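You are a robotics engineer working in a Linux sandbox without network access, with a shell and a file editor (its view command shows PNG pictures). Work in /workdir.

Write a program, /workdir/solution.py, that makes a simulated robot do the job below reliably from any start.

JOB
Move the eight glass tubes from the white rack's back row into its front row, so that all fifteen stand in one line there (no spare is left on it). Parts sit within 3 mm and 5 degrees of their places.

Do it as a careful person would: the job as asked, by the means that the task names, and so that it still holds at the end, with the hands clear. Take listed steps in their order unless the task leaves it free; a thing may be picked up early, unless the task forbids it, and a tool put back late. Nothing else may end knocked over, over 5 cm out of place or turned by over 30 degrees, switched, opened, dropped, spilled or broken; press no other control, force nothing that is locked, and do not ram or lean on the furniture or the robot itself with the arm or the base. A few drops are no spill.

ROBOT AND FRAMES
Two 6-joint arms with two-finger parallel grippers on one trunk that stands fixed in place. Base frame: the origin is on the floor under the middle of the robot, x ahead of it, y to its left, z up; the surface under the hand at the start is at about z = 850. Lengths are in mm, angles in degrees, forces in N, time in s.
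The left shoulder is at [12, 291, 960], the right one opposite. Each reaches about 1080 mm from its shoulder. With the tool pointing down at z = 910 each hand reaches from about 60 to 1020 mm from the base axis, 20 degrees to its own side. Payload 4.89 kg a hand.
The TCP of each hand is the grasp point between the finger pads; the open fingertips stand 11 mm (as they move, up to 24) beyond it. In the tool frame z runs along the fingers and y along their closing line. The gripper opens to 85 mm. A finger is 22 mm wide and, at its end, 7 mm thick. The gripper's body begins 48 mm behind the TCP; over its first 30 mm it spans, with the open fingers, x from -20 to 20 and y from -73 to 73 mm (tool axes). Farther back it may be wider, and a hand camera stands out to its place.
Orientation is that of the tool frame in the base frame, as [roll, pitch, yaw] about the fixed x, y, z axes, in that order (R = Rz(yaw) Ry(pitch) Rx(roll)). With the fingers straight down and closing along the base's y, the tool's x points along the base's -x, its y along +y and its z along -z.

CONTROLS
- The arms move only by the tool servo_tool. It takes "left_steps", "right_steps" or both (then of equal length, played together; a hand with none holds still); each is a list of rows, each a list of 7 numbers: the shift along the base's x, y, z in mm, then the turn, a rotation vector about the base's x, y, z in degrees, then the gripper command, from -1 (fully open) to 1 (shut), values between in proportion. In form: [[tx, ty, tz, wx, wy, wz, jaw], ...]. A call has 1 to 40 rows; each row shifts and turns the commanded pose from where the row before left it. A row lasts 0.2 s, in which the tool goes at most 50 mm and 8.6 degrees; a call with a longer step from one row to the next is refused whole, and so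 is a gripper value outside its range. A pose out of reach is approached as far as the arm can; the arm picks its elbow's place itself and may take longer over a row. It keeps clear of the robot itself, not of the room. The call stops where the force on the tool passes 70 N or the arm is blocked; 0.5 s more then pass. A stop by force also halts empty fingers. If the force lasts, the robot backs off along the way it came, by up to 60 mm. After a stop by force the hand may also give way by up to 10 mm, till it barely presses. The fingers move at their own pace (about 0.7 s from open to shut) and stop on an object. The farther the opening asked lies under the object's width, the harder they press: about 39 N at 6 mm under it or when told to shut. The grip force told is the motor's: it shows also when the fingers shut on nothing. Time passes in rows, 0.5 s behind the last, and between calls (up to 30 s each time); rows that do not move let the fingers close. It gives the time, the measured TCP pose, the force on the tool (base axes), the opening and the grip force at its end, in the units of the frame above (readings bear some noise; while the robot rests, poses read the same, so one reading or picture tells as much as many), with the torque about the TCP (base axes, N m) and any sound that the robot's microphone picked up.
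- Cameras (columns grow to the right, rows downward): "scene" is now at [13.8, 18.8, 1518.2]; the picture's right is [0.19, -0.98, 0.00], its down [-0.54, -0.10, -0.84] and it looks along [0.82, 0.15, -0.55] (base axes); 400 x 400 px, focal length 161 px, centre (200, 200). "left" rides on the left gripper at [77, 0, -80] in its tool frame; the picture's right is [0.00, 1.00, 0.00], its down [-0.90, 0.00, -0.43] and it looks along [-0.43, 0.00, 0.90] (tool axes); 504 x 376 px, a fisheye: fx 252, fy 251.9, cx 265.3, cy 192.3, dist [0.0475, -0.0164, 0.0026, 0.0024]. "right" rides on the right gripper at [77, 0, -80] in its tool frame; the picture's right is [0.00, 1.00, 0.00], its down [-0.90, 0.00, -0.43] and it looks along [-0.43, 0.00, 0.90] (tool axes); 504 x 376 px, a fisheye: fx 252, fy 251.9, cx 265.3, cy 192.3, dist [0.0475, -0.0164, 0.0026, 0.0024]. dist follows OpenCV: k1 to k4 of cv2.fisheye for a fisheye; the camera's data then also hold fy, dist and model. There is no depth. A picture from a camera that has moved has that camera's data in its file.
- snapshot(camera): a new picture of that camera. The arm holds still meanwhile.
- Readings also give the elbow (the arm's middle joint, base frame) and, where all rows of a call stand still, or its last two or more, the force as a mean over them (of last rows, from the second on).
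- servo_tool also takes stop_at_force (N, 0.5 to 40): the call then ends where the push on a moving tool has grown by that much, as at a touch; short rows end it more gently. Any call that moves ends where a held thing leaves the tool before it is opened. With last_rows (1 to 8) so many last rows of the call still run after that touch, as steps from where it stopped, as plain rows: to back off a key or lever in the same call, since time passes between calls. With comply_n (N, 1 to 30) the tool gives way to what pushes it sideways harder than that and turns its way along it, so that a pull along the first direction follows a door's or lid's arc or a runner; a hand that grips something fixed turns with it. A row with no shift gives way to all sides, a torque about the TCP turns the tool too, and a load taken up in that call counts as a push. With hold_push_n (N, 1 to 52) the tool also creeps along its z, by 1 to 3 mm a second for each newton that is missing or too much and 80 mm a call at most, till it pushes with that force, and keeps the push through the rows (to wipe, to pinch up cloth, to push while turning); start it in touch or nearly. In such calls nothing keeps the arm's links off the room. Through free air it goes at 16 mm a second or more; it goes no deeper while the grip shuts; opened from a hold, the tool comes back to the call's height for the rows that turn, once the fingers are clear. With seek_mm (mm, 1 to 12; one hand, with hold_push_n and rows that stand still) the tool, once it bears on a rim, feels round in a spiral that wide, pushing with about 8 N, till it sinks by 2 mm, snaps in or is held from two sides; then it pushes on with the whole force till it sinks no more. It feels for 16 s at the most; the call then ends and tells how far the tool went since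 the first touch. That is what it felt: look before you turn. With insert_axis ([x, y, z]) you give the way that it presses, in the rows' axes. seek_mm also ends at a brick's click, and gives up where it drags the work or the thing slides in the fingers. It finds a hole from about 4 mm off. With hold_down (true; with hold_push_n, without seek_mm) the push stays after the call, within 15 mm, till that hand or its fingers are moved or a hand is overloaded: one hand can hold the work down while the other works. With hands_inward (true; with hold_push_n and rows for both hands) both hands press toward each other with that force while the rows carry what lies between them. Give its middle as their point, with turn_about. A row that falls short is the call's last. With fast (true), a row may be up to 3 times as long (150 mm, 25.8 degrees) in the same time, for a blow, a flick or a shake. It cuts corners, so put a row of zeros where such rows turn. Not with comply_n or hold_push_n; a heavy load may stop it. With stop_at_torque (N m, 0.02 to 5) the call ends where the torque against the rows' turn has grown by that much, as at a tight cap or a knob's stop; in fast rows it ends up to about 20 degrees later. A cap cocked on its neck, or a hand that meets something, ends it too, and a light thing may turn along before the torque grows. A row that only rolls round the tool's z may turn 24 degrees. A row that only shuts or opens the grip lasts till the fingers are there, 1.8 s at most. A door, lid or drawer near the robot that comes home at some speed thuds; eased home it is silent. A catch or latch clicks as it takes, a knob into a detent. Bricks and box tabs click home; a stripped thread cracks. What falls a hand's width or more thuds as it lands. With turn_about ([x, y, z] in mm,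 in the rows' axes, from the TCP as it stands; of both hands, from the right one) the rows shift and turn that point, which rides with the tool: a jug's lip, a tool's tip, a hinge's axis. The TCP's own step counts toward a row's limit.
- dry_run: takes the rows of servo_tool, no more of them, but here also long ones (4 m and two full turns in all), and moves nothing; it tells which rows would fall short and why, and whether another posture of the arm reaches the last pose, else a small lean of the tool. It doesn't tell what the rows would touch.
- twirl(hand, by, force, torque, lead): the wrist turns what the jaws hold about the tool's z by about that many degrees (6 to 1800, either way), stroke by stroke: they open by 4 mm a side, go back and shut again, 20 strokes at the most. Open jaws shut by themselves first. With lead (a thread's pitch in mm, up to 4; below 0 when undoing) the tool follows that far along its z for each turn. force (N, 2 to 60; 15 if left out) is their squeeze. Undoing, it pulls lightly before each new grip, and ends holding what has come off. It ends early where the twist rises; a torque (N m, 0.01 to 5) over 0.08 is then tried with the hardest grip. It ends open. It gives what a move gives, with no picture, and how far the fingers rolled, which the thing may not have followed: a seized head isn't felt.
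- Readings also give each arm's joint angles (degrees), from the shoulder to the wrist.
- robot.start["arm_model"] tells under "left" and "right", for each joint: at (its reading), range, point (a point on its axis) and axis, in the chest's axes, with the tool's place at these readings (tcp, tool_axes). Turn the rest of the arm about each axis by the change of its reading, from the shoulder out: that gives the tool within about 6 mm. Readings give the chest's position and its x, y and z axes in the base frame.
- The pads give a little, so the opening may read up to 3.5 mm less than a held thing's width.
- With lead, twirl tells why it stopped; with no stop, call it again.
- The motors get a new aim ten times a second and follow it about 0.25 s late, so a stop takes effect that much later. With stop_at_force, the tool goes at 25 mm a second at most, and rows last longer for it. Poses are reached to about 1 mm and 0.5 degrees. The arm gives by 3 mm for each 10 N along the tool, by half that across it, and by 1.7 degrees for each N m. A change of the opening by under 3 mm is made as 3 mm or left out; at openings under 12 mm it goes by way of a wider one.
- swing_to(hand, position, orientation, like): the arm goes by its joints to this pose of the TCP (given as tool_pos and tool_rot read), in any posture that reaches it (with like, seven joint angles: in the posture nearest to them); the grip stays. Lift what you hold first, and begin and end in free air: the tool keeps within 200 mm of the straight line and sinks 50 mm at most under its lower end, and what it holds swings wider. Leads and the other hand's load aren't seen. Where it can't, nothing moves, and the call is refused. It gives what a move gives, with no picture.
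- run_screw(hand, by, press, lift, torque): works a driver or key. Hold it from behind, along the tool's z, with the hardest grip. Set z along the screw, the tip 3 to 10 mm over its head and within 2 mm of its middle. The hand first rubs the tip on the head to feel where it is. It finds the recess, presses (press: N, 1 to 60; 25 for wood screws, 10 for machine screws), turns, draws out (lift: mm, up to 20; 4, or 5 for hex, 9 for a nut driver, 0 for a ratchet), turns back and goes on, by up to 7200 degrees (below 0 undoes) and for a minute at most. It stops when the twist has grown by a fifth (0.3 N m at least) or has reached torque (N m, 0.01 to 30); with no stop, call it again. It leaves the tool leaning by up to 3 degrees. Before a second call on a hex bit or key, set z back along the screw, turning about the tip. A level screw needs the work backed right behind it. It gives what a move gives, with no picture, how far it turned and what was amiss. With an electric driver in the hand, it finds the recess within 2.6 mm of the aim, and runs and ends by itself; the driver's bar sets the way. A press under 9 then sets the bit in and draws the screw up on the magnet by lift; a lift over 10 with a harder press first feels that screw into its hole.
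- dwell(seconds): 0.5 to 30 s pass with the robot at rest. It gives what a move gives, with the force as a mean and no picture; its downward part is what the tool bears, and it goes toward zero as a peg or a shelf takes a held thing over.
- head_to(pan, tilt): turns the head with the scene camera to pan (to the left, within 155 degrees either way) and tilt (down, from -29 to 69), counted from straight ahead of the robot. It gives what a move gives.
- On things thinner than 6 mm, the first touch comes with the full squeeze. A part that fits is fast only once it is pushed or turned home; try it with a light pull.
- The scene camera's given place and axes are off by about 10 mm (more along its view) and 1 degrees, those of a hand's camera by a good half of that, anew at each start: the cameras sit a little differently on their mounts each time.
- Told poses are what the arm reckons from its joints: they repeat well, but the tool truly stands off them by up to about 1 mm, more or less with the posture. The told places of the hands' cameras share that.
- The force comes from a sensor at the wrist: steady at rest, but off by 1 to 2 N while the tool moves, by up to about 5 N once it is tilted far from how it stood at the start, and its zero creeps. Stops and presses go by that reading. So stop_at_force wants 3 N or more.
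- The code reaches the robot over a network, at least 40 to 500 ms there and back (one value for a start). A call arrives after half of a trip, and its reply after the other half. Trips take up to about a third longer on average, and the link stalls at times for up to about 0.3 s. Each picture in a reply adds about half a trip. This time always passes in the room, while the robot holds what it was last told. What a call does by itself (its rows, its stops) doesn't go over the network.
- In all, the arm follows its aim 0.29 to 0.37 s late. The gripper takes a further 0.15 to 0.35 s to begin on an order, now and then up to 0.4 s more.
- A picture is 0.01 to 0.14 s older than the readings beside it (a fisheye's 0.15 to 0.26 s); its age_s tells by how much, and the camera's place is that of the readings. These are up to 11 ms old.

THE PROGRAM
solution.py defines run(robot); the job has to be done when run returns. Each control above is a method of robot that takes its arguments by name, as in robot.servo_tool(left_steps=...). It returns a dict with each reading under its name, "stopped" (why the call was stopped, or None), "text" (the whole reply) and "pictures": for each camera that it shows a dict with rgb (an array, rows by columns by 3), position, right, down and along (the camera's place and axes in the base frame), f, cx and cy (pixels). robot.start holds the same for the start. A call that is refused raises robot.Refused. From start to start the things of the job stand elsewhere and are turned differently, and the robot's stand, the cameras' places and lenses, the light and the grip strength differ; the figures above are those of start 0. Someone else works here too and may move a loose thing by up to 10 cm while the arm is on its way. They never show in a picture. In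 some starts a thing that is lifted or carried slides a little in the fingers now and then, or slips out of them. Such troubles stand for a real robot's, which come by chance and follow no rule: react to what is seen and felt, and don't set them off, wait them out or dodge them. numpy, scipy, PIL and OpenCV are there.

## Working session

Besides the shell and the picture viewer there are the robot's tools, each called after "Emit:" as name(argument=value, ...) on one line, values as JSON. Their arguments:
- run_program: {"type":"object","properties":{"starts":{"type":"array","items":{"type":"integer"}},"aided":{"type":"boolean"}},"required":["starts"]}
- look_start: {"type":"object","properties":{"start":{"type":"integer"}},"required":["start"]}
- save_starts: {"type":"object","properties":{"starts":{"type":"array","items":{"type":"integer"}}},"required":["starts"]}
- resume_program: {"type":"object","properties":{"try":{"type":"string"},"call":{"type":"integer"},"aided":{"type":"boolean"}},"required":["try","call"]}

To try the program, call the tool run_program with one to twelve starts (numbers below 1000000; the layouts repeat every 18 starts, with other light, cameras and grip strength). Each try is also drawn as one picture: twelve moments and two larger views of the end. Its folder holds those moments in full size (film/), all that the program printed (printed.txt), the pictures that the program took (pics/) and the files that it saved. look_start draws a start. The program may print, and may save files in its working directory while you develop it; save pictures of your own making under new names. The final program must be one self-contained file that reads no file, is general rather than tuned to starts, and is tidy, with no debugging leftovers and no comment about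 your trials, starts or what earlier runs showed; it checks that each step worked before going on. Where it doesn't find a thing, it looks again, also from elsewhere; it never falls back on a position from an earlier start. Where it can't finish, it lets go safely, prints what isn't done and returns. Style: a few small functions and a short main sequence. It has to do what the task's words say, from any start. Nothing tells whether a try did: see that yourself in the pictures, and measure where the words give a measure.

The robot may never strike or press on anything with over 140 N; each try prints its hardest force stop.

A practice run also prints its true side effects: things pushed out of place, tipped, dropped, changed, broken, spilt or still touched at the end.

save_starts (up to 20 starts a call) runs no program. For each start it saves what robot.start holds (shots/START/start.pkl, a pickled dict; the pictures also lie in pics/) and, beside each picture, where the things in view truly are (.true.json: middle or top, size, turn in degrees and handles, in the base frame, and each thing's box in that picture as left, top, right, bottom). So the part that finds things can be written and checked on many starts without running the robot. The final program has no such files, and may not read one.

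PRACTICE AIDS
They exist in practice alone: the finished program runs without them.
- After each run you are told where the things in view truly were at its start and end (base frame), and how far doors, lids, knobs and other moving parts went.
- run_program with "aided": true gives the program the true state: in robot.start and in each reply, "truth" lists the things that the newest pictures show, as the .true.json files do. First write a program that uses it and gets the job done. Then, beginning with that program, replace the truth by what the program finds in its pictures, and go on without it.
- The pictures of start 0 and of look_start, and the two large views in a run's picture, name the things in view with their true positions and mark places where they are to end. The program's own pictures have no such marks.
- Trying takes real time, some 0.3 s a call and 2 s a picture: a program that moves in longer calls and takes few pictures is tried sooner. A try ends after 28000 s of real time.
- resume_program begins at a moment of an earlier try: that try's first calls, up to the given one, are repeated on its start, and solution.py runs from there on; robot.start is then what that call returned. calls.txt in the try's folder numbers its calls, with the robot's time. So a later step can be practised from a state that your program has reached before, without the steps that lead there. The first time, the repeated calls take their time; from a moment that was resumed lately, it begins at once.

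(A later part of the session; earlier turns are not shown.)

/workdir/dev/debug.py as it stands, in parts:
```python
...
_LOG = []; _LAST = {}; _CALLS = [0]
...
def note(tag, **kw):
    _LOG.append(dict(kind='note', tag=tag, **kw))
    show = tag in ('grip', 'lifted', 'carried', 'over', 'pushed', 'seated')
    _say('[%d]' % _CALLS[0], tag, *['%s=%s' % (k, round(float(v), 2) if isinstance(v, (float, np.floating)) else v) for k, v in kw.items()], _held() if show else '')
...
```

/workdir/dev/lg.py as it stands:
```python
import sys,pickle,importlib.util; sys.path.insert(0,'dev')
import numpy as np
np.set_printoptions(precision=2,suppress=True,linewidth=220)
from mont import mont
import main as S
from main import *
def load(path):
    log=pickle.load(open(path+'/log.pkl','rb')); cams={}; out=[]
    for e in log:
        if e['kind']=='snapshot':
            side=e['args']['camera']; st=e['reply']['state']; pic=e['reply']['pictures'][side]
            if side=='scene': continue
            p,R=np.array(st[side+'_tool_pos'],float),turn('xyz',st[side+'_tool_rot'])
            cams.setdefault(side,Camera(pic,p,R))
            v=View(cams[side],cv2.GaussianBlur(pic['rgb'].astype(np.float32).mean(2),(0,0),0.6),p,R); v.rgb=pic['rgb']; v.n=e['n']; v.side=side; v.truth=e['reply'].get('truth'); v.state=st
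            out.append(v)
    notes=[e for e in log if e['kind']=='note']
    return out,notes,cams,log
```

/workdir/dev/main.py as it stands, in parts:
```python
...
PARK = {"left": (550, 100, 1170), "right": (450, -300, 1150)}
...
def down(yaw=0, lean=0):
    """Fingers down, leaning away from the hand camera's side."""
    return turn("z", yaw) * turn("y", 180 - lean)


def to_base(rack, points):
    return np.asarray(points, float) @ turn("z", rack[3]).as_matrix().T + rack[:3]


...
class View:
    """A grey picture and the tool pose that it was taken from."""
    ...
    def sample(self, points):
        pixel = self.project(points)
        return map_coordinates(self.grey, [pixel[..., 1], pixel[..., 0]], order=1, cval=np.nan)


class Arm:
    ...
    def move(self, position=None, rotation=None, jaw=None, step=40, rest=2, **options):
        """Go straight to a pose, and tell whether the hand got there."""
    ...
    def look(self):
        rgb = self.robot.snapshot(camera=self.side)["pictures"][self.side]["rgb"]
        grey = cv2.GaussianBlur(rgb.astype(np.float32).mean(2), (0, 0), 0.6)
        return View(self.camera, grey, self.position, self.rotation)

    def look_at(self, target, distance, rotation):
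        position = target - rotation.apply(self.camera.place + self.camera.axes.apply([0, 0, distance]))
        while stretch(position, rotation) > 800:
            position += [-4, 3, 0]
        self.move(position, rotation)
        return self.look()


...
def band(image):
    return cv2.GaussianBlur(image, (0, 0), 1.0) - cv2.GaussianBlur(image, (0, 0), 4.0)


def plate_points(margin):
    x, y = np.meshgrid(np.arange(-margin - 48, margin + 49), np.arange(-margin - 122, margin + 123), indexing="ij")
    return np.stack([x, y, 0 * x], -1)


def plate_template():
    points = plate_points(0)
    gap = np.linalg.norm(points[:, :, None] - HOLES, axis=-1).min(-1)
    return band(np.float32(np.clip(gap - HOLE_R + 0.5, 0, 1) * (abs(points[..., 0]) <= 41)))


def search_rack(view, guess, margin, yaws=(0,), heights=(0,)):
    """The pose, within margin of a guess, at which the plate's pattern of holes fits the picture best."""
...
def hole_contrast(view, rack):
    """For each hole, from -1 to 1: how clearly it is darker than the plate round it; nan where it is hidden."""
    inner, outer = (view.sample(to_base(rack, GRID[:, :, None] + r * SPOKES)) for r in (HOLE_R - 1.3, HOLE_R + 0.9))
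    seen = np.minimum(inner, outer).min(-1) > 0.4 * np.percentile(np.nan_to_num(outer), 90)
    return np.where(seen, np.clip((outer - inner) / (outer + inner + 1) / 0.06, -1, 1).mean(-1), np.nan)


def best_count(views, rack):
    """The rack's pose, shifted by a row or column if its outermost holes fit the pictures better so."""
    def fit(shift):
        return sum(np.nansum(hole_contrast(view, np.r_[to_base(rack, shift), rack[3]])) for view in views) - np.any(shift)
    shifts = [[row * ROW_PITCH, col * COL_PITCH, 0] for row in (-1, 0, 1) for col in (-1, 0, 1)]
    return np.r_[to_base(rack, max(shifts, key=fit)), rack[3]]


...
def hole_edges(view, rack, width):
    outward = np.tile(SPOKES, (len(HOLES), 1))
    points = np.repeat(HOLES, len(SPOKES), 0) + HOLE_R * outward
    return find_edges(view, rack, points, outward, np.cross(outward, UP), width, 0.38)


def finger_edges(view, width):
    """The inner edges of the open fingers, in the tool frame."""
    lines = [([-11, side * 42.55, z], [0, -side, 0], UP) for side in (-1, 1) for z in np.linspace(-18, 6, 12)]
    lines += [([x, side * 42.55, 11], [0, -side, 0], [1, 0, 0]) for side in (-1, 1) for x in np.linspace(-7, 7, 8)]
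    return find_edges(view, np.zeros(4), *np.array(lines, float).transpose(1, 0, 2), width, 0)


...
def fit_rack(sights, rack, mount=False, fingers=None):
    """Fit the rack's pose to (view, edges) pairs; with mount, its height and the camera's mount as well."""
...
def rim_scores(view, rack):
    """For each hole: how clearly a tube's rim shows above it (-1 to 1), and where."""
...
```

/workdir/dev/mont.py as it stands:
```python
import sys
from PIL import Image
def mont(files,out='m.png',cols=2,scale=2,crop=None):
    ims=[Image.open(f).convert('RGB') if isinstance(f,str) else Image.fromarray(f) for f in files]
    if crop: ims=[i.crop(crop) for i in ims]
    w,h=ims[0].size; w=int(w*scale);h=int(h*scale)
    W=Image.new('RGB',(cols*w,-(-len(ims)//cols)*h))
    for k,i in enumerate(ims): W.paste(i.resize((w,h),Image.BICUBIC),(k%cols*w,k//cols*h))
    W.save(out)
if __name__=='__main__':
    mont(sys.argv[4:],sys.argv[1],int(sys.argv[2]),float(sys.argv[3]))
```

```bash
cd /workdir && cat > dev/data_run.py <<'E'

def run(robot):
    arm, observer = Arm(robot, "left"), Arm(robot, "right")
    observer.move(PARK["right"], down())
    arm.move((650, 50, 1170), down()); arm.look()
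    T = np.array([t['centre'] for t in _LOG[-1]['reply']['truth'] if 'glass' in t['name'] and t['centre'][2] > 930])
    rack = np.array([T[0, 0] - 32.5, round((T[0, 1] - 6) / 50) * 50 - 100, 953, 0]); note('true', rack=rack)
    arm.move((700, 120, 1140), down(-60, 20)); arm.look()
    arm.move((740, 200, 1130), down(-90, 15)); arm.look()
    arm.move((740, 70, 1130), down(-90, 20)); arm.look()
    for x, y, distance, yaw, lean in [(0, 30, 210, -90, 20), (0, 30, 200, -115, 25), (0, 30, 200, -65, 25), (25, 50, 170, -90, 10), (-25, 50, 170, -90, 10), (25, -30, 170, -90, 15), (0, 30, 200, -35, 20), (0, 20, 220, 0, 15)]:
        arm.look_at(to_base(rack, [x, y, 0]), distance, down(yaw, lean))
    arm.move(PARK["left"], down(), rest=0)
    arm.move(PARK["left"], down(90, -35), rest=0)
    arm.look_at(to_base(rack, [25, -20, 0]), 190, down(90, -35))
    arm.look_at(to_base(rack, [25, 50, 0]), 190, down(90, -35))
E
cat dev/main.py dev/data_run.py dev/debug.py > solution.py
```

```text
(no output)
```

Emit:
run_program(starts=[10,20,27,33,45,46,19,35,38,41,58,65], aided=true)

```text
start 10: the program ran to its end; ended at 50 s after 31 calls; force stops 0; side effects: none; picture: runs/010_start10/film.png
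truly, at the start (base frame, mm): glass test tube middle [847.0, 156.0, 937.0], turned -90.0 degrees; glass test tube middle [847.0, 141.0, 937.0], turned -90.0 degrees; glass test tube middle [847.0, 126.0, 937.0], turned -90.0 degrees; glass test tube middle [847.0, 111.0, 937.0], turned -90.0 degrees; glass test tube middle [847.0, 96.0, 937.0], turned -90.0 degrees; glass test tube middle [847.0, 80.0, 937.0], turned -90.0 degrees; glass test tube middle [847.0, 65.0, 937.0], turned -90.0 degrees; glass test tube middle [847.0, 50.0, 937.0], turned -90.0 degrees; glass test tube middle [782.0, 35.0, 937.0], turned -90.0 degrees; glass test tube middle [782.0, 19.0, 937.0], turned -90.0 degrees; glass test tube middle [782.0, 4.0, 937.0], turned -90.0 degrees; glass test tube middle [782.0, -11.0, 937.0], turned -90.0 degrees; glass test tube middle [782.0, -26.0, 937.0], turned -90.0 degrees; glass test tube middle [782.0, -42.0, 937.0], turned -90.0 degrees; glass test tube middle [783.0, -56.0, 937.0], turned -90.0 degrees; blank tube middle [822.0, 431.0, 905.0], turned -106.0 degrees
truly, at the end (base frame, mm): glass test tube middle [847.0, 156.0, 937.0], turned -90.0 degrees; glass test tube middle [847.0, 141.0, 937.0], turned -90.0 degrees; glass test tube middle [847.0, 126.0, 937.0], turned -90.0 degrees; glass test tube middle [847.0, 111.0, 937.0], turned -90.0 degrees; glass test tube middle [847.0, 96.0, 937.0], turned -90.0 degrees; glass test tube middle [847.0, 80.0, 937.0], turned -90.0 degrees; glass test tube middle [847.0, 65.0, 937.0], turned -90.0 degrees; glass test tube middle [847.0, 50.0, 937.0], turned -90.0 degrees; glass test tube middle [782.0, 35.0, 937.0], turned -90.0 degrees; glass test tube middle [782.0, 19.0, 937.0],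 turned -90.0 degrees; glass test tube middle [782.0, 4.0, 937.0], turned -90.0 degrees; glass test tube middle [782.0, -11.0, 937.0], turned -90.0 degrees; glass test tube middle [782.0, -26.0, 937.0], turned -90.0 degrees; glass test tube middle [782.0, -42.0, 937.0], turned -90.0 degrees; glass test tube middle [783.0, -56.0, 937.0], turned -90.0 degrees; glass test tube middle [875.0, 523.0, 905.0], turned -106.0 degrees
pushes 0 grips 0 rims []

start 20: the program ran to its end; ended at 45 s after 31 calls; force stops 0; side effects: none; picture: runs/010_start20/film.png
truly, at the start (base frame, mm): glass test tube middle [847.0, 6.0, 937.0], turned -90.0 degrees; glass test tube middle [847.0, -9.0, 937.0], turned -90.0 degrees; glass test tube middle [847.0, -24.0, 937.0], turned -90.0 degrees; glass test tube middle [847.0, -39.0, 937.0], turned -90.0 degrees; glass test tube middle [847.0, -54.0, 937.0], turned -90.0 degrees; glass test tube middle [782.0, -131.0, 937.0], turned -90.0 degrees; glass test tube middle [782.0, -146.0, 937.0], turned -90.0 degrees; glass test tube middle [782.0, -161.0, 937.0], turned -90.0 degrees; glass test tube middle [782.0, -176.0, 937.0], turned -90.0 degrees; glass test tube middle [782.0, -192.0, 937.0], turned -90.0 degrees; glass test tube middle [782.0, -206.0, 937.0], turned -90.0 degrees; glass test tube middle [846.0, 368.0, 905.0], turned -64.0 degrees; white test tube rack middle [814.0, -91.0, 908.0], turned -90.0 degrees
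truly, at the end (base frame, mm): glass test tube middle [847.0, 6.0, 937.0], turned -90.0 degrees; glass test tube middle [847.0, -9.0, 937.0], turned -90.0 degrees; glass test tube middle [847.0, -24.0, 937.0], turned -90.0 degrees; glass test tube middle [847.0, -39.0, 937.0], turned -90.0 degrees; glass test tube middle [847.0, -54.0, 937.0], turned -90.0 degrees; glass test tube middle [847.0, -70.0, 937.0], turned -90.0 degrees; glass test tube middle [847.0, -85.0, 937.0], turned -90.0 degrees; glass test tube middle [847.0, -100.0, 937.0], turned -90.0 degrees; glass test tube middle [782.0, -115.0, 937.0], turned -90.0 degrees; glass test tube middle [782.0, -131.0, 937.0], turned -90.0 degrees; glass test tube middle [782.0, -146.0, 937.0], turned -90.0 degrees; glass test tube middle [782.0, -161.0, 937.0], turned -90.0 degrees; glass test tube middle [782.0, -176.0, 937.0], turned -90.0 degrees; glass test tube middle [782.0, -192.0, 937.0], turned -90.0 degrees; glass test tube middle [782.0, -206.0, 937.0], turned -90.0 degrees; glass test tube middle [823.0, 415.0, 905.0], turned -64.0 degrees
pushes 0 grips 0 rims []

start 27: the program ran to its end; ended at 44 s after 31 calls; force stops 0; side effects: none; picture: runs/010_start27/film.png
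truly, at the start (base frame, mm): glass test tube middle [847.0, 206.0, 937.0], turned -90.0 degrees; glass test tube middle [847.0, 191.0, 937.0], turned -90.0 degrees; glass test tube middle [847.0, 176.0, 937.0], turned -90.0 degrees; glass test tube middle [847.0, 161.0, 937.0], turned -90.0 degrees; glass test tube middle [847.0, 146.0, 937.0], turned -90.0 degrees; glass test tube middle [847.0, 130.0, 937.0], turned -90.0 degrees; glass test tube middle [847.0, 115.0, 937.0], turned -90.0 degrees; glass test tube middle [847.0, 100.0, 937.0], turned -90.0 degrees; glass test tube middle [782.0, 85.0, 937.0], turned -90.0 degrees; glass test tube middle [782.0, 69.0, 937.0], turned -90.0 degrees; glass test tube middle [782.0, 54.0, 937.0], turned -90.0 degrees; glass test tube middle [782.0, 39.0, 937.0], turned -90.0 degrees; glass test tube middle [782.0, 24.0, 937.0], turned -90.0 degrees; glass test tube middle [782.0, 8.0, 937.0], turned -90.0 degrees; glass test tube middle [783.0, -6.0, 937.0], turned -90.0 degrees; glass test tube middle [875.0, 630.0, 905.0], turned -88.0 degrees
truly, at the end (base frame, mm): glass test tube middle [847.0, 206.0, 937.0], turned -90.0 degrees; glass test tube middle [847.0, 191.0, 937.0], turned -90.0 degrees; glass test tube middle [847.0, 176.0, 937.0], turned -90.0 degrees; glass test tube middle [847.0, 161.0, 937.0], turned -90.0 degrees; glass test tube middle [847.0, 146.0, 937.0], turned -90.0 degrees; glass test tube middle [847.0, 130.0, 937.0], turned -90.0 degrees; glass test tube middle [847.0, 115.0, 937.0], turned -90.0 degrees; glass test tube middle [847.0, 100.0, 937.0], turned -90.0 degrees; glass test tube middle [782.0, 85.0, 937.0], turned -90.0 degrees; glass test tube middle [782.0, 69.0,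 937.0], turned -90.0 degrees; glass test tube middle [782.0, 54.0, 937.0], turned -90.0 degrees; glass test tube middle [782.0, 39.0, 937.0], turned -90.0 degrees; glass test tube middle [782.0, 24.0, 937.0], turned -90.0 degrees; glass test tube middle [782.0, 8.0, 937.0], turned -90.0 degrees; glass test tube middle [783.0, -6.0, 937.0], turned -90.0 degrees; glass test tube middle [875.0, 630.0, 905.0], turned -88.0 degrees
pushes 0 grips 0 rims []

start 33: the program ran to its end; ended at 43 s after 31 calls; force stops 0; side effects: none; picture: runs/010_start33/film.png
truly, at the start (base frame, mm): glass test tube middle [847.0, 56.0, 937.0], turned -90.0 degrees; glass test tube middle [847.0, 41.0, 937.0], turned -90.0 degrees; glass test tube middle [847.0, 26.0, 937.0], turned -90.0 degrees; glass test tube middle [847.0, 11.0, 937.0], turned -90.0 degrees; glass test tube middle [847.0, -4.0, 937.0], turned -90.0 degrees; glass test tube middle [847.0, -20.0, 937.0], turned -90.0 degrees; glass test tube middle [847.0, -35.0, 937.0], turned -90.0 degrees; glass test tube middle [847.0, -50.0, 937.0], turned -90.0 degrees; glass test tube middle [782.0, -65.0, 937.0], turned -90.0 degrees; glass test tube middle [782.0, -81.0, 937.0], turned -90.0 degrees; glass test tube middle [782.0, -96.0, 937.0], turned -90.0 degrees; glass test tube middle [782.0, -111.0, 937.0], turned -90.0 degrees; glass test tube middle [782.0, -126.0, 937.0], turned -90.0 degrees; glass test tube middle [782.0, -142.0, 937.0], turned -90.0 degrees; glass test tube middle [782.0, -156.0, 937.0], turned -90.0 degrees; glass test tube middle [802.0, 460.0, 905.0], turned -94.0 degrees
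truly, at the end (base frame, mm): glass test tube middle [847.0, 56.0, 937.0], turned -90.0 degrees; glass test tube middle [847.0, 41.0, 937.0], turned -90.0 degrees; glass test tube middle [847.0, 26.0, 937.0], turned -90.0 degrees; glass test tube middle [847.0, 11.0, 937.0], turned -90.0 degrees; glass test tube middle [847.0, -4.0, 937.0], turned -90.0 degrees; glass test tube middle [847.0, -20.0, 937.0], turned -90.0 degrees; glass test tube middle [847.0, -35.0, 937.0], turned -90.0 degrees; glass test tube middle [847.0, -50.0, 937.0], turned -90.0 degrees; glass test tube middle [782.0, -65.0, 937.0], turned -90.0 degrees; glass test tube middle [782.0, -81.0, 937.0], turned -90.0 degrees; glass test tube middle [782.0, -96.0, 937.0], turned -90.0 degrees; glass test tube middle [782.0, -111.0, 937.0], turned -90.0 degrees; glass test tube middle [782.0, -126.0, 937.0], turned -90.0 degrees; glass test tube middle [782.0, -142.0, 937.0], turned -90.0 degrees; glass test tube middle [782.0, -156.0, 937.0], turned -90.0 degrees; glass test tube middle [802.0, 460.0, 905.0], turned -94.0 degrees
pushes 0 grips 0 rims []

start 45: the program ran to its end; ended at 38 s after 31 calls; force stops 0; side effects: none; picture: runs/010_start45/film.png
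truly, at the start (base frame, mm): glass test tube middle [847.0, 207.0, 937.0], turned -90.0 degrees; glass test tube middle [847.0, 191.0, 937.0], turned -90.0 degrees; glass test tube middle [847.0, 176.0, 937.0], turned -90.0 degrees; glass test tube middle [782.0, 85.0, 937.0], turned -90.0 degrees; glass test tube middle [782.0, 70.0, 937.0], turned -90.0 degrees; glass test tube middle [782.0, 55.0, 937.0], turned -90.0 degrees; glass test tube middle [782.0, 39.0, 937.0], turned -90.0 degrees; glass test tube middle [782.0, 24.0, 937.0], turned -90.0 degrees; glass test tube middle [782.0, 9.0, 937.0], turned -90.0 degrees; glass test tube middle [783.0, -6.0, 937.0], turned -90.0 degrees; glass test tube middle [877.0, 578.0, 905.0], turned -88.0 degrees; blank tube middle [854.0, 525.0, 905.0], turned -88.0 degrees; tube stopper middle [851.0, 604.0, 957.0], turned -88.0 degrees; white test tube rack middle [814.0, 109.0, 908.0], turned -90.0 degrees; tube stopper middle [850.0, 630.0, 957.0], turned -88.0 degrees; sample tube middle [852.0, 577.0, 905.0], turned -88.0 degrees
truly, at the end (base frame, mm): glass test tube middle [847.0, 207.0, 937.0], turned -90.0 degrees; glass test tube middle [847.0, 191.0, 937.0], turned -90.0 degrees; glass test tube middle [847.0, 176.0, 937.0], turned -90.0 degrees; glass test tube middle [847.0, 161.0, 937.0], turned -90.0 degrees; glass test tube middle [847.0, 146.0, 937.0], turned -90.0 degrees; glass test tube middle [847.0, 130.0, 937.0], turned -90.0 degrees; glass test tube middle [847.0, 115.0, 937.0], turned -90.0 degrees; glass test tube middle [847.0, 100.0, 937.0], turned -90.0 degrees; glass test tube middle [782.0, 85.0, 937.0], turned -90.0 degrees; glass test tube middle [782.0, 70.0, 937.0], turned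 -90.0 degrees; glass test tube middle [782.0, 55.0, 937.0], turned -90.0 degrees; glass test tube middle [782.0, 39.0, 937.0], turned -90.0 degrees; glass test tube middle [782.0, 24.0, 937.0], turned -90.0 degrees; glass test tube middle [782.0, 9.0, 937.0], turned -90.0 degrees; glass test tube middle [783.0, -6.0, 937.0], turned -90.0 degrees; glass test tube middle [875.0, 630.0, 905.0], turned -88.0 degrees
pushes 0 grips 0 rims []

start 46: the program ran to its end; ended at 45 s after 31 calls; force stops 0; side effects: none; picture: runs/010_start46/film.png
truly, at the start (base frame, mm): glass test tube middle [847.0, 156.0, 937.0], turned -90.0 degrees; glass test tube middle [847.0, 141.0, 937.0], turned -90.0 degrees; glass test tube middle [847.0, 126.0, 937.0], turned -90.0 degrees; glass test tube middle [847.0, 111.0, 937.0], turned -90.0 degrees; glass test tube middle [847.0, 96.0, 937.0], turned -90.0 degrees; glass test tube middle [847.0, 80.0, 937.0], turned -90.0 degrees; glass test tube middle [782.0, -26.0, 937.0], turned -90.0 degrees; glass test tube middle [782.0, -42.0, 937.0], turned -90.0 degrees; glass test tube middle [783.0, -56.0, 937.0], turned -90.0 degrees; glass test tube middle [875.0, 523.0, 905.0], turned -106.0 degrees; glass test tube middle [861.0, 473.0, 905.0], turned -106.0 degrees
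truly, at the end (base frame, mm): glass test tube middle [847.0, 156.0, 937.0], turned -90.0 degrees; glass test tube middle [847.0, 141.0, 937.0], turned -90.0 degrees; glass test tube middle [847.0, 126.0, 937.0], turned -90.0 degrees; glass test tube middle [847.0, 111.0, 937.0], turned -90.0 degrees; glass test tube middle [847.0, 96.0, 937.0], turned -90.0 degrees; glass test tube middle [847.0, 80.0, 937.0], turned -90.0 degrees; glass test tube middle [847.0, 65.0, 937.0], turned -90.0 degrees; glass test tube middle [847.0, 50.0, 937.0], turned -90.0 degrees; glass test tube middle [782.0, 35.0, 937.0], turned -90.0 degrees; glass test tube middle [782.0, 19.0, 937.0], turned -90.0 degrees; glass test tube middle [782.0, 4.0, 937.0], turned -90.0 degrees; glass test tube middle [782.0, -11.0, 937.0], turned -90.0 degrees; glass test tube middle [782.0, -26.0, 937.0], turned -90.0 degrees; glass test tube middle [782.0, -42.0, 937.0], turned -90.0 degrees; glass test tube middle [783.0, -56.0, 937.0], turned -90.0 degrees; glass test tube middle [875.0, 523.0, 905.0], turned -106.0 degrees
pushes 0 grips 0 rims []

start 19: the program ran to its end; ended at 44 s after 31 calls; force stops 0; side effects: none; picture: runs/010_start19/film.png
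truly, at the start (base frame, mm): glass test tube middle [697.0, 56.0, 937.0], turned -90.0 degrees; glass test tube middle [697.0, 41.0, 937.0], turned -90.0 degrees; glass test tube middle [697.0, 26.0, 937.0], turned -90.0 degrees; glass test tube middle [697.0, 11.0, 937.0], turned -90.0 degrees; glass test tube middle [697.0, -4.0, 937.0], turned -90.0 degrees; glass test tube middle [697.0, -20.0, 937.0], turned -90.0 degrees; glass test tube middle [697.0, -35.0, 937.0], turned -90.0 degrees; glass test tube middle [697.0, -50.0, 937.0], turned -90.0 degrees; glass test tube middle [632.0, -65.0, 937.0], turned -90.0 degrees; glass test tube middle [632.0, -81.0, 937.0], turned -90.0 degrees; glass test tube middle [632.0, -96.0, 937.0], turned -90.0 degrees; glass test tube middle [632.0, -111.0, 937.0], turned -90.0 degrees; glass test tube middle [632.0, -126.0, 937.0], turned -90.0 degrees; glass test tube middle [632.0, -141.0, 937.0], turned -90.0 degrees; glass test tube middle [632.0, -156.0, 937.0], turned -90.0 degrees; glass test tube middle [685.0, 497.0, 905.0], turned -85.0 degrees
truly, at the end (base frame, mm): glass test tube middle [697.0, 56.0, 937.0], turned -90.0 degrees; glass test tube middle [697.0, 41.0, 937.0], turned -90.0 degrees; glass test tube middle [697.0, 26.0, 937.0], turned -90.0 degrees; glass test tube middle [697.0, 11.0, 937.0], turned -90.0 degrees; glass test tube middle [697.0, -4.0, 937.0], turned -90.0 degrees; glass test tube middle [697.0, -20.0, 937.0], turned -90.0 degrees; glass test tube middle [697.0, -35.0, 937.0], turned -90.0 degrees; glass test tube middle [697.0, -50.0, 937.0], turned -90.0 degrees; glass test tube middle [632.0, -65.0, 937.0], turned -90.0 degrees; glass test tube middle [632.0, -81.0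, 937.0], turned -90.0 degrees; glass test tube middle [632.0, -96.0, 937.0], turned -90.0 degrees; glass test tube middle [632.0, -111.0, 937.0], turned -90.0 degrees; glass test tube middle [632.0, -126.0, 937.0], turned -90.0 degrees; glass test tube middle [632.0, -141.0, 937.0], turned -90.0 degrees; glass test tube middle [632.0, -156.0, 937.0], turned -90.0 degrees; glass test tube middle [685.0, 497.0, 905.0], turned -85.0 degrees
pushes 0 grips 0 rims []

start 35: the program ran to its end; ended at 41 s after 31 calls; force stops 0; side effects: none; picture: runs/010_start35/film.png
truly, at the start (base frame, mm): glass test tube middle [747.0, 6.0, 937.0], turned -90.0 degrees; glass test tube middle [747.0, -9.0, 937.0], turned -90.0 degrees; glass test tube middle [747.0, -24.0, 937.0], turned -90.0 degrees; glass test tube middle [747.0, -39.0, 937.0], turned -90.0 degrees; glass test tube middle [747.0, -54.0, 937.0], turned -90.0 degrees; glass test tube middle [747.0, -70.0, 937.0], turned -90.0 degrees; glass test tube middle [747.0, -85.0, 937.0], turned -90.0 degrees; glass test tube middle [747.0, -100.0, 937.0], turned -90.0 degrees; glass test tube middle [682.0, -115.0, 937.0], turned -90.0 degrees; glass test tube middle [682.0, -131.0, 937.0], turned -90.0 degrees; glass test tube middle [682.0, -146.0, 937.0], turned -90.0 degrees; glass test tube middle [682.0, -161.0, 937.0], turned -90.0 degrees; glass test tube middle [682.0, -176.0, 937.0], turned -90.0 degrees; glass test tube middle [682.0, -192.0, 937.0], turned -90.0 degrees; glass test tube middle [682.0, -206.0, 937.0], turned -90.0 degrees; glass test tube middle [698.0, 320.0, 905.0], turned -82.0 degrees
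truly, at the end (base frame, mm): glass test tube middle [747.0, 6.0, 937.0], turned -90.0 degrees; glass test tube middle [747.0, -9.0, 937.0], turned -90.0 degrees; glass test tube middle [747.0, -24.0, 937.0], turned -90.0 degrees; glass test tube middle [747.0, -39.0, 937.0], turned -90.0 degrees; glass test tube middle [747.0, -54.0, 937.0], turned -90.0 degrees; glass test tube middle [747.0, -70.0, 937.0], turned -90.0 degrees; glass test tube middle [747.0, -85.0, 937.0], turned -90.0 degrees; glass test tube middle [747.0, -100.0, 937.0], turned -90.0 degrees; glass test tube middle [682.0, -115.0, 937.0], turned -90.0 degrees; glass test tube middle [682.0, -131.0, 937.0], turned -90.0 degrees; glass test tube middle [682.0, -146.0, 937.0], turned -90.0 degrees; glass test tube middle [682.0, -161.0, 937.0], turned -90.0 degrees; glass test tube middle [682.0, -176.0, 937.0], turned -90.0 degrees; glass test tube middle [682.0, -192.0, 937.0], turned -90.0 degrees; glass test tube middle [682.0, -206.0, 937.0], turned -90.0 degrees; glass test tube middle [705.0, 269.0, 905.0], turned -82.0 degrees
pushes 0 grips 0 rims []

start 38: the program ran to its end; ended at 48 s after 31 calls; force stops 0; side effects: none; picture: runs/010_start38/film.png
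truly, at the start (base frame, mm): glass test tube middle [847.0, 6.0, 937.0], turned -90.0 degrees; glass test tube middle [847.0, -9.0, 937.0], turned -90.0 degrees; glass test tube middle [847.0, -24.0, 937.0], turned -90.0 degrees; glass test tube middle [847.0, -39.0, 937.0], turned -90.0 degrees; glass test tube middle [847.0, -54.0, 937.0], turned -90.0 degrees; glass test tube middle [847.0, -70.0, 937.0], turned -90.0 degrees; glass test tube middle [847.0, -85.0, 937.0], turned -90.0 degrees; glass test tube middle [847.0, -100.0, 937.0], turned -90.0 degrees; glass test tube middle [782.0, -115.0, 937.0], turned -90.0 degrees; glass test tube middle [782.0, -131.0, 937.0], turned -90.0 degrees; glass test tube middle [782.0, -146.0, 937.0], turned -90.0 degrees; glass test tube middle [782.0, -161.0, 937.0], turned -90.0 degrees; glass test tube middle [782.0, -176.0, 937.0], turned -90.0 degrees; glass test tube middle [782.0, -192.0, 937.0], turned -90.0 degrees; glass test tube middle [782.0, -206.0, 937.0], turned -90.0 degrees; glass test tube middle [823.0, 415.0, 905.0], turned -64.0 degrees
truly, at the end (base frame, mm): glass test tube middle [847.0, 6.0, 937.0], turned -90.0 degrees; glass test tube middle [847.0, -9.0, 937.0], turned -90.0 degrees; glass test tube middle [847.0, -24.0, 937.0], turned -90.0 degrees; glass test tube middle [847.0, -39.0, 937.0], turned -90.0 degrees; glass test tube middle [847.0, -54.0, 937.0], turned -90.0 degrees; glass test tube middle [847.0, -70.0, 937.0], turned -90.0 degrees; glass test tube middle [847.0, -85.0, 937.0], turned -90.0 degrees; glass test tube middle [847.0, -100.0, 937.0], turned -90.0 degrees; glass test tube middle [782.0, -115.0, 937.0], turned -90.0 degrees; glass test tube middle [782.0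, -131.0, 937.0], turned -90.0 degrees; glass test tube middle [782.0, -146.0, 937.0], turned -90.0 degrees; glass test tube middle [782.0, -161.0, 937.0], turned -90.0 degrees; glass test tube middle [782.0, -176.0, 937.0], turned -90.0 degrees; glass test tube middle [782.0, -192.0, 937.0], turned -90.0 degrees; glass test tube middle [782.0, -206.0, 937.0], turned -90.0 degrees; glass test tube middle [823.0, 415.0, 905.0], turned -64.0 degrees
pushes 0 grips 0 rims []

start 41: the program ran to its end; ended at 39 s after 31 calls; force stops 0; side effects: none; picture: runs/010_start41/film.png
truly, at the start (base frame, mm): glass test tube middle [847.0, 106.0, 937.0], turned -90.0 degrees; glass test tube middle [847.0, 91.0, 937.0], turned -90.0 degrees; glass test tube middle [847.0, 76.0, 937.0], turned -90.0 degrees; glass test tube middle [847.0, 61.0, 937.0], turned -90.0 degrees; glass test tube middle [847.0, 46.0, 937.0], turned -90.0 degrees; glass test tube middle [847.0, 30.0, 937.0], turned -90.0 degrees; glass test tube middle [847.0, 15.0, 937.0], turned -90.0 degrees; glass test tube middle [847.0, 0.0, 937.0], turned -90.0 degrees; glass test tube middle [782.0, -15.0, 937.0], turned -90.0 degrees; glass test tube middle [782.0, -31.0, 937.0], turned -90.0 degrees; glass test tube middle [782.0, -46.0, 937.0], turned -90.0 degrees; glass test tube middle [782.0, -61.0, 937.0], turned -90.0 degrees; glass test tube middle [782.0, -76.0, 937.0], turned -90.0 degrees; glass test tube middle [782.0, -92.0, 937.0], turned -90.0 degrees; glass test tube middle [782.0, -106.0, 937.0], turned -90.0 degrees; glass test tube middle [877.0, 366.0, 905.0], turned -99.0 degrees
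truly, at the end (base frame, mm): glass test tube middle [847.0, 106.0, 937.0], turned -90.0 degrees; glass test tube middle [847.0, 91.0, 937.0], turned -90.0 degrees; glass test tube middle [847.0, 76.0, 937.0], turned -90.0 degrees; glass test tube middle [847.0, 61.0, 937.0], turned -90.0 degrees; glass test tube middle [847.0, 46.0, 937.0], turned -90.0 degrees; glass test tube middle [847.0, 30.0, 937.0], turned -90.0 degrees; glass test tube middle [847.0, 15.0, 937.0], turned -90.0 degrees; glass test tube middle [847.0, 0.0, 937.0], turned -90.0 degrees; glass test tube middle [782.0, -15.0, 937.0], turned -90.0 degrees; glass test tube middle [782.0, -31.0, 937.0], turned -90.0 degrees; glass test tube middle [782.0, -46.0, 937.0], turned -90.0 degrees; glass test tube middle [782.0, -61.0, 937.0], turned -90.0 degrees; glass test tube middle [782.0, -76.0, 937.0], turned -90.0 degrees; glass test tube middle [782.0, -92.0, 937.0], turned -90.0 degrees; glass test tube middle [782.0, -106.0, 937.0], turned -90.0 degrees; glass test tube middle [877.0, 366.0, 905.0], turned -99.0 degrees
pushes 0 grips 0 rims []

start 58: the program ran to its end; ended at 41 s after 31 calls; force stops 0; side effects: none; picture: runs/010_start58/film.png
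truly, at the start (base frame, mm): glass test tube middle [797.0, 106.0, 937.0], turned -90.0 degrees; glass test tube middle [797.0, 91.0, 937.0], turned -90.0 degrees; glass test tube middle [797.0, 76.0, 937.0], turned -90.0 degrees; glass test tube middle [797.0, 61.0, 937.0], turned -90.0 degrees; glass test tube middle [797.0, 46.0, 937.0], turned -90.0 degrees; glass test tube middle [732.0, -15.0, 937.0], turned -90.0 degrees; glass test tube middle [732.0, -31.0, 937.0], turned -90.0 degrees; glass test tube middle [732.0, -46.0, 937.0], turned -90.0 degrees; glass test tube middle [732.0, -61.0, 937.0], turned -90.0 degrees; glass test tube middle [732.0, -76.0, 937.0], turned -90.0 degrees; glass test tube middle [732.0, -92.0, 937.0], turned -90.0 degrees; glass test tube middle [732.0, -106.0, 937.0], turned -90.0 degrees; glass test tube middle [785.0, 395.0, 905.0], turned -117.0 degrees; glass test tube middle [762.0, 348.0, 905.0], turned -117.0 degrees; blank tube middle [716.0, 314.0, 905.0], turned -117.0 degrees; tube stopper middle [752.0, 384.0, 957.0], turned -117.0 degrees
truly, at the end (base frame, mm): glass test tube middle [797.0, 106.0, 937.0], turned -90.0 degrees; glass test tube middle [797.0, 91.0, 937.0], turned -90.0 degrees; glass test tube middle [797.0, 76.0, 937.0], turned -90.0 degrees; glass test tube middle [797.0, 61.0, 937.0], turned -90.0 degrees; glass test tube middle [797.0, 46.0, 937.0], turned -90.0 degrees; glass test tube middle [797.0, 30.0, 937.0], turned -90.0 degrees; glass test tube middle [797.0, 15.0, 937.0], turned -90.0 degrees; glass test tube middle [797.0, 0.0, 937.0], turned -90.0 degrees; glass test tube middle [732.0, -15.0, 937.0], turned -90.0 degrees; glass test tube middle [732.0, -31.0, 937.0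], turned -90.0 degrees; glass test tube middle [732.0, -46.0, 937.0], turned -90.0 degrees; glass test tube middle [732.0, -61.0, 937.0], turned -90.0 degrees; glass test tube middle [732.0, -76.0, 937.0], turned -90.0 degrees; glass test tube middle [732.0, -92.0, 937.0], turned -90.0 degrees; glass test tube middle [732.0, -106.0, 937.0], turned -90.0 degrees; glass test tube middle [785.0, 395.0, 905.0], turned -117.0 degrees
pushes 0 grips 0 rims []

start 65: the program ran to its end; ended at 47 s after 31 calls; force stops 0; side effects: none; picture: runs/010_start65/film.png
truly, at the start (base frame, mm): glass test tube middle [847.0, 56.0, 937.0], turned -90.0 degrees; glass test tube middle [847.0, 41.0, 937.0], turned -90.0 degrees; glass test tube middle [847.0, 26.0, 937.0], turned -90.0 degrees; glass test tube middle [782.0, -65.0, 937.0], turned -90.0 degrees; glass test tube middle [782.0, -81.0, 937.0], turned -90.0 degrees; glass test tube middle [782.0, -96.0, 937.0], turned -90.0 degrees; glass test tube middle [782.0, -111.0, 937.0], turned -90.0 degrees; glass test tube middle [782.0, -126.0, 937.0], turned -90.0 degrees; glass test tube middle [782.0, -142.0, 937.0], turned -90.0 degrees; glass test tube middle [782.0, -156.0, 937.0], turned -90.0 degrees; glass test tube middle [875.0, 483.0, 905.0], turned -95.0 degrees; glass test tube middle [870.0, 431.0, 905.0], turned -95.0 degrees; blank tube middle [841.0, 382.0, 905.0], turned -95.0 degrees; white test tube rack middle [814.0, -41.0, 908.0], turned -90.0 degrees
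truly, at the end (base frame, mm): glass test tube middle [847.0, 56.0, 937.0], turned -90.0 degrees; glass test tube middle [847.0, 41.0, 937.0], turned -90.0 degrees; glass test tube middle [847.0, 26.0, 937.0], turned -90.0 degrees; glass test tube middle [847.0, 11.0, 937.0], turned -90.0 degrees; glass test tube middle [847.0, -4.0, 937.0], turned -90.0 degrees; glass test tube middle [847.0, -20.0, 937.0], turned -90.0 degrees; glass test tube middle [847.0, -35.0, 937.0], turned -90.0 degrees; glass test tube middle [847.0, -50.0, 937.0], turned -90.0 degrees; glass test tube middle [782.0, -65.0, 937.0], turned -90.0 degrees; glass test tube middle [782.0, -81.0, 937.0], turned -90.0 degrees; glass test tube middle [782.0, -96.0, 937.0], turned -90.0 degrees; glass test tube middle [782.0, -111.0, 937.0], turned -90.0 degrees; glass test tube middle [782.0, -126.0, 937.0], turned -90.0 degrees; glass test tube middle [782.0, -142.0, 937.0], turned -90.0 degrees; glass test tube middle [782.0, -156.0, 937.0], turned -90.0 degrees; glass test tube middle [870.0, 431.0, 905.0], turned -95.0 degrees
pushes 0 grips 0 rims []
```

```bash
cd /workdir && cat > dev/t6.py <<'E'
import sys,glob,time; sys.path.insert(0,'/workdir/dev')
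from lg import *
from multiprocessing import Pool
TEMP=plate_template()
def search(view, guess, margin, yaws=(0,), heights=(0,)):
    plane, found = plate_points(margin), []
    for frame in (guess + [0, 0, height, yaw] for height in heights for yaw in yaws):
        detail = np.clip(band(np.log(np.nan_to_num(view.sample(to_base(frame, plane))) + 10)), -0.08, 0.08)
        score = cv2.matchTemplate(detail, TEMP, cv2.TM_CCORR)/(TEMP**2).sum()
        i, j = np.unravel_index(score.argmax(), score.shape)
        far=score.copy(); far[max(i-80,0):i+80,max(j-200,0):j+200]=-1
        found.append((score[i, j], np.r_[to_base(frame, [i - margin, j - margin, 0]), frame[3]],far.max()))
    return (*max(found, key=lambda match: match[0])[:2],max(f[2] for f in found))
def one(run):
    V,N,C,L=load(run); true=N[0]['rack']; out=run[5:]+str(true[:2])
    for v in V[:4]:
        s,r,f=search(v,np.array([750,0,953,0]),250,range(-12,13,3),(-8,0,8)); out+=' | %.3f (%.3f) %s'%(s,f,np.round(r-true).astype(int))
    out+='\n      close: '
    for v in V[4:]:
        s,r,f=search(v,true,40,(-2,0,2),range(-16,17,4)); out+=' %.2f %s'%(s,np.round(r-true).astype(int)[:3])
    return out
if __name__=='__main__':
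    with Pool(4) as p:
        for o in p.imap(one,sorted(glob.glob('runs/010_*'))): print(o)
E
nproc; time python3 dev/t6.py
```

```text
2
010_start10[814.5  50. ] | 0.052 (0.044) [-10   5   0   0] | 0.077 (0.040) [ -2 -24  -8   0] | 0.100 (0.044) [-4 10 -8  0] | 0.086 (0.041) [ -2 -24  -8   0]
      close:  0.16 [ -1 -10 -12] 0.17 [-4 -7 -8] 0.11 [ 1 -8 -8] 0.17 [ -1  -7 -12] 0.13 [ -1  -8 -12] 0.15 [ -1 -39 -12] 0.07 [  3 -11 -12] 0.06 [ 29 -38 -16] 0.13 [ -2 -20 -12] 0.15 [ -1  -4 -12]
010_start19[664.5 -50. ] | 0.138 (0.046) [-6 -3  0  0] | 0.172 (0.063) [-6  4  0  0] | 0.134 (0.049) [-4 -3 -8  0] | 0.168 (0.053) [-2  5  0  0]
      close:  0.19 [-3  0 -4] 0.18 [-2  1 -4] 0.15 [-3  0 -4] 0.18 [-3  0 -4] 0.17 [-2  0 -4] 0.15 [ -2 -12   0] 0.14 [-6  2  0] 0.16 [-6 -2  0] 0.15 [ 1 -2  4] 0.17 [ 1 -2  4]
010_start20[ 814.5 -100. ] | 0.065 (0.034) [-6 -1  0  0] | 0.102 (0.040) [-6 20  0  0] | 0.122 (0.042) [-2 -7  0  0] | 0.140 (0.047) [ 0 -3 -8  0]
      close:  0.19 [-1  0 -4] 0.16 [ 0 -1 -4] 0.13 [-3  4  0] 0.19 [0 4 0] 0.17 [-1  3  0] 0.16 [-1  3  0] 0.11 [-4  2  0] 0.10 [-5 15  0] 0.15 [-1 -3  4] 0.16 [-1 -3  4]
010_start27[814.5 100. ] | 0.050 (0.031) [ -6 -21   8   0] | 0.082 (0.030) [-16 -16   8   0] | 0.111 (0.044) [-10  -1   0   0] | 0.092 (0.033) [-12 -41   8   0]
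      close:  0.18 [-11   2   4] 0.18 [-8  7  4] 0.11 [-12  -3   4] 0.17 [-12   0   4] 0.15 [-11   0   4] 0.15 [-11 -29   4] 0.09 [-12  -5   8] 0.07 [-7  5  8] 0.14 [9 2 8] 0.15 [9 2 8]
010_start33[814.5 -50. ] | 0.091 (0.037) [-8 -9  8  0] | 0.120 (0.037) [-10  -4   0   0] | 0.129 (0.046) [-10   0   0   0] | 0.140 (0.048) [-8  1  0  0]
      close:  0.20 [-8  5  4] 0.18 [-5  8  4] 0.14 [-10   2   4] 0.20 [-8  3  4] 0.17 [-8  2  4] 0.18 [ -7 -12   4] 0.12 [-9 -3  4] 0.10 [ -9 -22   8] 0.15 [6 1 8] 0.17 [  5 -14   8]
010_start35[ 714.5 -100. ] | 0.138 (0.038) [ 0 -8  0  0] | 0.146 (0.047) [-6 -4  0  0] | 0.147 (0.049) [ -6 -17   0   0] | 0.190 (0.069) [-6  0  0  0]
      close:  0.20 [-6  1  0] 0.20 [-4  4  0] 0.15 [-6 -1  0] 0.19 [-5  1  0] 0.18 [-5  1  0] 0.17 [ -5 -14   0] 0.14 [-5 -3  0] 0.14 [-3 11  0] 0.14 [ 3 -1  4] 0.15 [  4 -18   0]
010_start38[ 814.5 -100. ] | 0.076 (0.034) [ 2 -1  0  0] | 0.097 (0.039) [ 0 -4  0  0] | 0.098 (0.043) [ -2 -21   0   0] | 0.122 (0.047) [-2 -6  0  0]
      close:  0.18 [-2 -6  0] 0.15 [-3 14  4] 0.13 [ 1 -7  0] 0.18 [-2 -6  0] 0.16 [-2 -7  0] 0.15 [-2 -7  0] 0.09 [ 0 -2  4] 0.13 [ 1 30  4] 0.15 [1 5 0] 0.15 [0 5 0]
010_start41[814.5   0. ] | 0.143 (0.045) [ 0 15  8  0] | 0.149 (0.042) [-4  5  8  0] | 0.156 (0.045) [0 3 8 0] | 0.160 (0.042) [0 6 8 0]
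      close:  0.21 [-1  6  8] 0.19 [3 7 8] 0.17 [-4  6  8] 0.19 [ 0  7 12] 0.18 [-1  7 12] 0.17 [ -1 -10   8] 0.15 [-9  5 12] 0.17 [-9  0 12] 0.15 [ 0  3 12] 0.16 [ 0  3 12]
010_start45[814.5 100. ] | 0.144 (0.043) [ -4 -21  -8   0] | 0.169 (0.044) [-6  0 -8  0] | 0.156 (0.054) [-6  2 -8  0] | 0.116 (0.034) [ -8 -40   0   0]
      close:  0.20 [-6  4 -4] 0.18 [-4  6 -4] 0.17 [-8  3 -4] 0.18 [-6  3 -4] 0.18 [-6  4 -4] 0.16 [-6  4 -4] 0.17 [-8 -1 -4] 0.18 [-6 -5 -4] 0.14 [ 3 -6  4] 0.16 [  4 -20   4]
010_start46[814.5  50. ] | 0.135 (0.047) [-8  1 -8  0] | 0.127 (0.042) [-2  3 -8  0] | 0.120 (0.042) [ 0 19 -8  0] | 0.125 (0.037) [  2 -14  -8   0]
      close:  0.18 [  1  -2 -12] 0.16 [  0  -4 -12] 0.14 [  1  -2 -12] 0.17 [  0  -1 -12] 0.15 [  1  -1 -12] 0.16 [  1 -14  -8] 0.13 [-1  2 -8] 0.16 [-4  2 -8] 0.13 [-3 -8 -4] 0.15 [-3 -9 -4]
010_start58[764.5   0. ] | 0.076 (0.037) [-6 -2  8  0] | 0.140 (0.039) [-4 -3  0  0] | 0.160 (0.042) [-4 -1  0  0] | 0.156 (0.038) [-4 -1  0  0]
      close:  0.18 [-3 -1  0] 0.19 [-3  0  0] 0.14 [-3 -2  0] 0.18 [-3 -2  0] 0.15 [-3 -2  0] 0.16 [ -3 -32   0] 0.08 [-5  0  4] 0.07 [-4 13  4] 0.15 [1 1 4] 0.15 [0 0 0]
010_start65[814.5 -50. ] | 0.097 (0.038) [8 3 8 0] | 0.104 (0.047) [ 6 -6  8  0] | 0.095 (0.043) [4 3 8 0] | 0.109 (0.044) [ 2 -8  8  0]
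      close:  0.19 [ 1 -3 12] 0.17 [ 1 -3 12] 0.14 [ 1 -1 12] 0.20 [ 1 -5 12] 0.18 [ 1 -5 12] 0.17 [  0 -19  12] 0.11 [ 1  0 12] 0.15 [ 1  2 12] 0.14 [-4 -5  8] 0.15 [-3 11  8]
real	0m54.856s
user	1m40.044s
sys	0m7.868s
```

```bash
cd /workdir && cat > dev/t7.py <<'E'
import sys,glob,time; sys.path.insert(0,'/workdir/dev')
from lg import *
from multiprocessing import Pool
def one(run):
    V,N,C,L=load(run); true=N[0]['rack']; out=run[5:]; rack=true+[3,20,0,0]; views=[]; cam=C['left']; steps=[]
    for view in [V[k] for k in (4,7,8,5,6,12,13)]:
        match = search_rack(view, rack, 7, (0,), (-3, 0, 3)) if views else search_rack(view, rack, 60, (-2, 0, 2), range(-20, 21, 4))
        if views: steps.append(int(np.abs(match-rack)[:2].max()+.5))
        rack = fit_rack([(v, hole_edges(v, rack, 1.5)) for v in views] + [(view, hole_edges(view, match, 2.25))], rack if views else match, True)
        views.append(view)
        rack = best_count(views, fit_rack([(v, hole_edges(v, rack, 1.5)) for v in views], rack, True))
    e0=cam.error.copy()
    hand = View(cam, np.max([v.grey for v in views], 0), np.zeros(3), Rotation.identity())
    for width in (4, 2):
        rack = fit_rack([(v, hole_edges(v, rack, 1.5)) for v in views], rack, True, (hand, finger_edges(hand, width)))
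    out+=' %s %s err %s dfing %s contrast %s'%(steps,rack-true,cam.error,(cam.error-e0)[:3],np.array([np.nanmean(hole_contrast(v, rack)) for v in views]))
    return out,np.array([rim_scores(v,rack)[0] for v in V[4:]]),rack,cam.error
if __name__=='__main__':
    R=[];cal={}
    with Pool(2) as p:
        runs=sorted(glob.glob('runs/010_*'))
        for run,(o,r,rack,err) in zip(runs,p.imap(one,runs)): print(o); R.append(r); cal[run]=(rack,err)
    pickle.dump(cal,open('dev/cal.pkl','wb'))
    R=np.array(R)
    for k,name in enumerate('C1 C2 C3 C4 C5 C6 C7 F T1 T2'.split()):
        print(name,'back min',R[:,k,3,:8].min(0),'front min',R[:,k,0,8:].min(0),'empty max',R[:,k,1:3].max().round(2),R[:,k,0,:8].max().round(2),R[:,k,3,8:].max().round(2))
E
time python3 dev/t7.py
```

```text
010_start10 [2, 1, 2, 2, 0, 1] [-0.78 -0.65 -0.75  0.26] err [  3.47  -1.84 -11.32   0.09   0.31   0.23] dfing [-0.16 -0.08  0.48] contrast [0.63 0.68 0.48 0.77 0.39 0.71 0.79]
010_start19 [1, 1, 1, 0, 1, 1] [-0.58 -0.35 -1.21  0.19] err [-1.87  0.71  1.53 -0.44  0.18 -0.06] dfing [-0.26 -0.26  0.34] contrast [0.86 0.85 0.81 0.87 0.81 0.73 0.77]
010_start20 [1, 1, 2, 1, 0, 0] [-0.58 -0.4  -0.21  0.37] err [-2.87 -1.43  1.99 -0.37  0.27  0.04] dfing [-0.33  0.21  0.19] contrast [0.84 0.86 0.77 0.75 0.65 0.73 0.78]
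010_start27 [1, 1, 4, 1, 0, 0] [-0.63 -0.67 -0.49  0.3 ] err [-1.04  7.17  8.44 -0.42  0.67  0.03] dfing [-0.19 -0.32  0.47] contrast [0.76 0.79 0.69 0.81 0.57 0.74 0.76]
010_start33 [1, 1, 2, 1, 1, 0] [-0.59 -0.21 -0.96  0.33] err [-2.42  4.    8.09 -0.33  0.68 -0.55] dfing [-0.26 -0.32  0.56] contrast [0.88 0.88 0.83 0.83 0.77 0.76 0.8 ]
010_start35 [1, 0, 1, 1, 0, 0] [-0.77 -0.48 -0.76  0.2 ] err [-3.51  2.3   0.86  0.45  0.51  0.3 ] dfing [-0.29 -0.06  0.19] contrast [0.88 0.86 0.84 0.88 0.78 0.74 0.8 ]
010_start38 [1, 1, 1, 0, 1, 0] [-0.65 -0.42 -1.36  0.15] err [ 5.66  1.64  2.97 -0.34 -0.19 -0.28] dfing [-0.39 -0.15  0.34] contrast [0.82 0.83 0.76 0.72 0.74 0.74 0.77]
010_start41 [2, 1, 1, 0, 2, 0] [-0.34 -0.27 -0.31  0.3 ] err [-4.96  0.74 10.72  0.37 -0.14 -0.05] dfing [-0.31 -0.08  0.27] contrast [0.89 0.87 0.83 0.86 0.84 0.77 0.81]
010_start45 [1, 1, 1, 1, 3, 1] [-1.4  -0.65 -1.36  0.05] err [-5.16  3.09 -0.8  -0.1   0.43  0.3 ] dfing [-0.48 -0.21  0.5 ] contrast [0.85 0.84 0.82 0.85 0.77 0.74 0.8 ]
010_start46 [1, 0, 1, 0, 1, 0] [-0.89 -0.76 -0.94  0.05] err [-2.81 -1.66 -6.39 -0.41 -0.09 -0.18] dfing [-0.49  0.06  0.3 ] contrast [0.78 0.8  0.74 0.8  0.71 0.74 0.78]
010_start58 [0, 1, 0, 1, 1, 0] [-0.95 -0.34 -1.23  0.27] err [-0.26  0.36  2.75  0.09  0.31  0.13] dfing [-0.14  0.11  0.15] contrast [0.78 0.81 0.68 0.85 0.71 0.75 0.79]
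010_start65 [1, 0, 1, 0, 1, 0] [-1.46 -1.04 -0.68  0.27] err [ 4.22 -0.79 11.3   0.43 -0.49  0.28] dfing [-0.23  0.09  0.69] contrast [0.89 0.89 0.83 0.81 0.79 0.75 0.8 ]
C1 back min [ 0.94  0.83  0.74  0.69  0.56  0.23 -0.09  0.05] front min [ 0.34  0.05  0.01 -0.06 -0.3  -0.18 -0.18] empty max 0.04 0.1 0.06
C2 back min [ 0.23  0.1   0.08  0.01  0.16 -0.19 -0.45 -0.36] front min [ 0.28  0.09 -0.02 -0.2  -0.15 -0.17 -0.27] empty max 0.29 0.17 0.09
C3 back min [1.   1.   0.92 0.77 0.54 0.38 0.22 0.39] front min [-0.13 -0.31 -0.24 -0.23 -0.26 -0.28 -0.51] empty max 0.22 -0.03 0.01
C4 back min [ 0.57  0.63  0.62  0.57  0.48  0.2  -0.22 -0.11] front min [ 0.45  0.27  0.2   0.15  0.05  0.   -0.03] empty max 0.16 0.1 0.07
C5 back min [ 1.    0.99  0.89  0.78  0.64 -0.12 -0.06  0.01] front min [-0.12 -0.14 -0.18 -0.16 -0.37 -0.19 -0.08] empty max 0.14 0.48 0.1
C6 back min [0.   0.   0.21 0.5  0.57 0.58 0.67 0.14] front min [ 0.44  0.25 -0.35 -0.14 -0.22  0.42  0.53] empty max 0.25 0.18 0.14
C7 back min [0.92 0.93 0.83 0.79 0.83 0.72 0.5  0.54] front min [-0.16 -0.14 -0.41 -0.2  -0.35 -0.39 -0.29] empty max 0.08 0.05 0.05
F back min [-0.56  0.45  0.56  0.46  0.47  0.57  0.61  0.62] front min [-0.19  0.05 -0.06 -0.17 -0.29 -0.05  0.35] empty max 0.12 0.1 0.15
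T1 back min [-0.12  0.18  0.74  0.61  0.56  0.37  0.11  0.05] front min [0.63 0.83 0.91 0.71 0.69 0.81 0.28] empty max 0.14 0.2 0.22
T2 back min [0.27 0.22 0.1  0.44 0.52 0.66 0.65 0.48] front min [0.82 0.79 0.32 0.24 0.37 0.56 0.41] empty max 0.15 0.06 0.02
real	0m45.756s
user	1m26.289s
sys	0m2.197s
```

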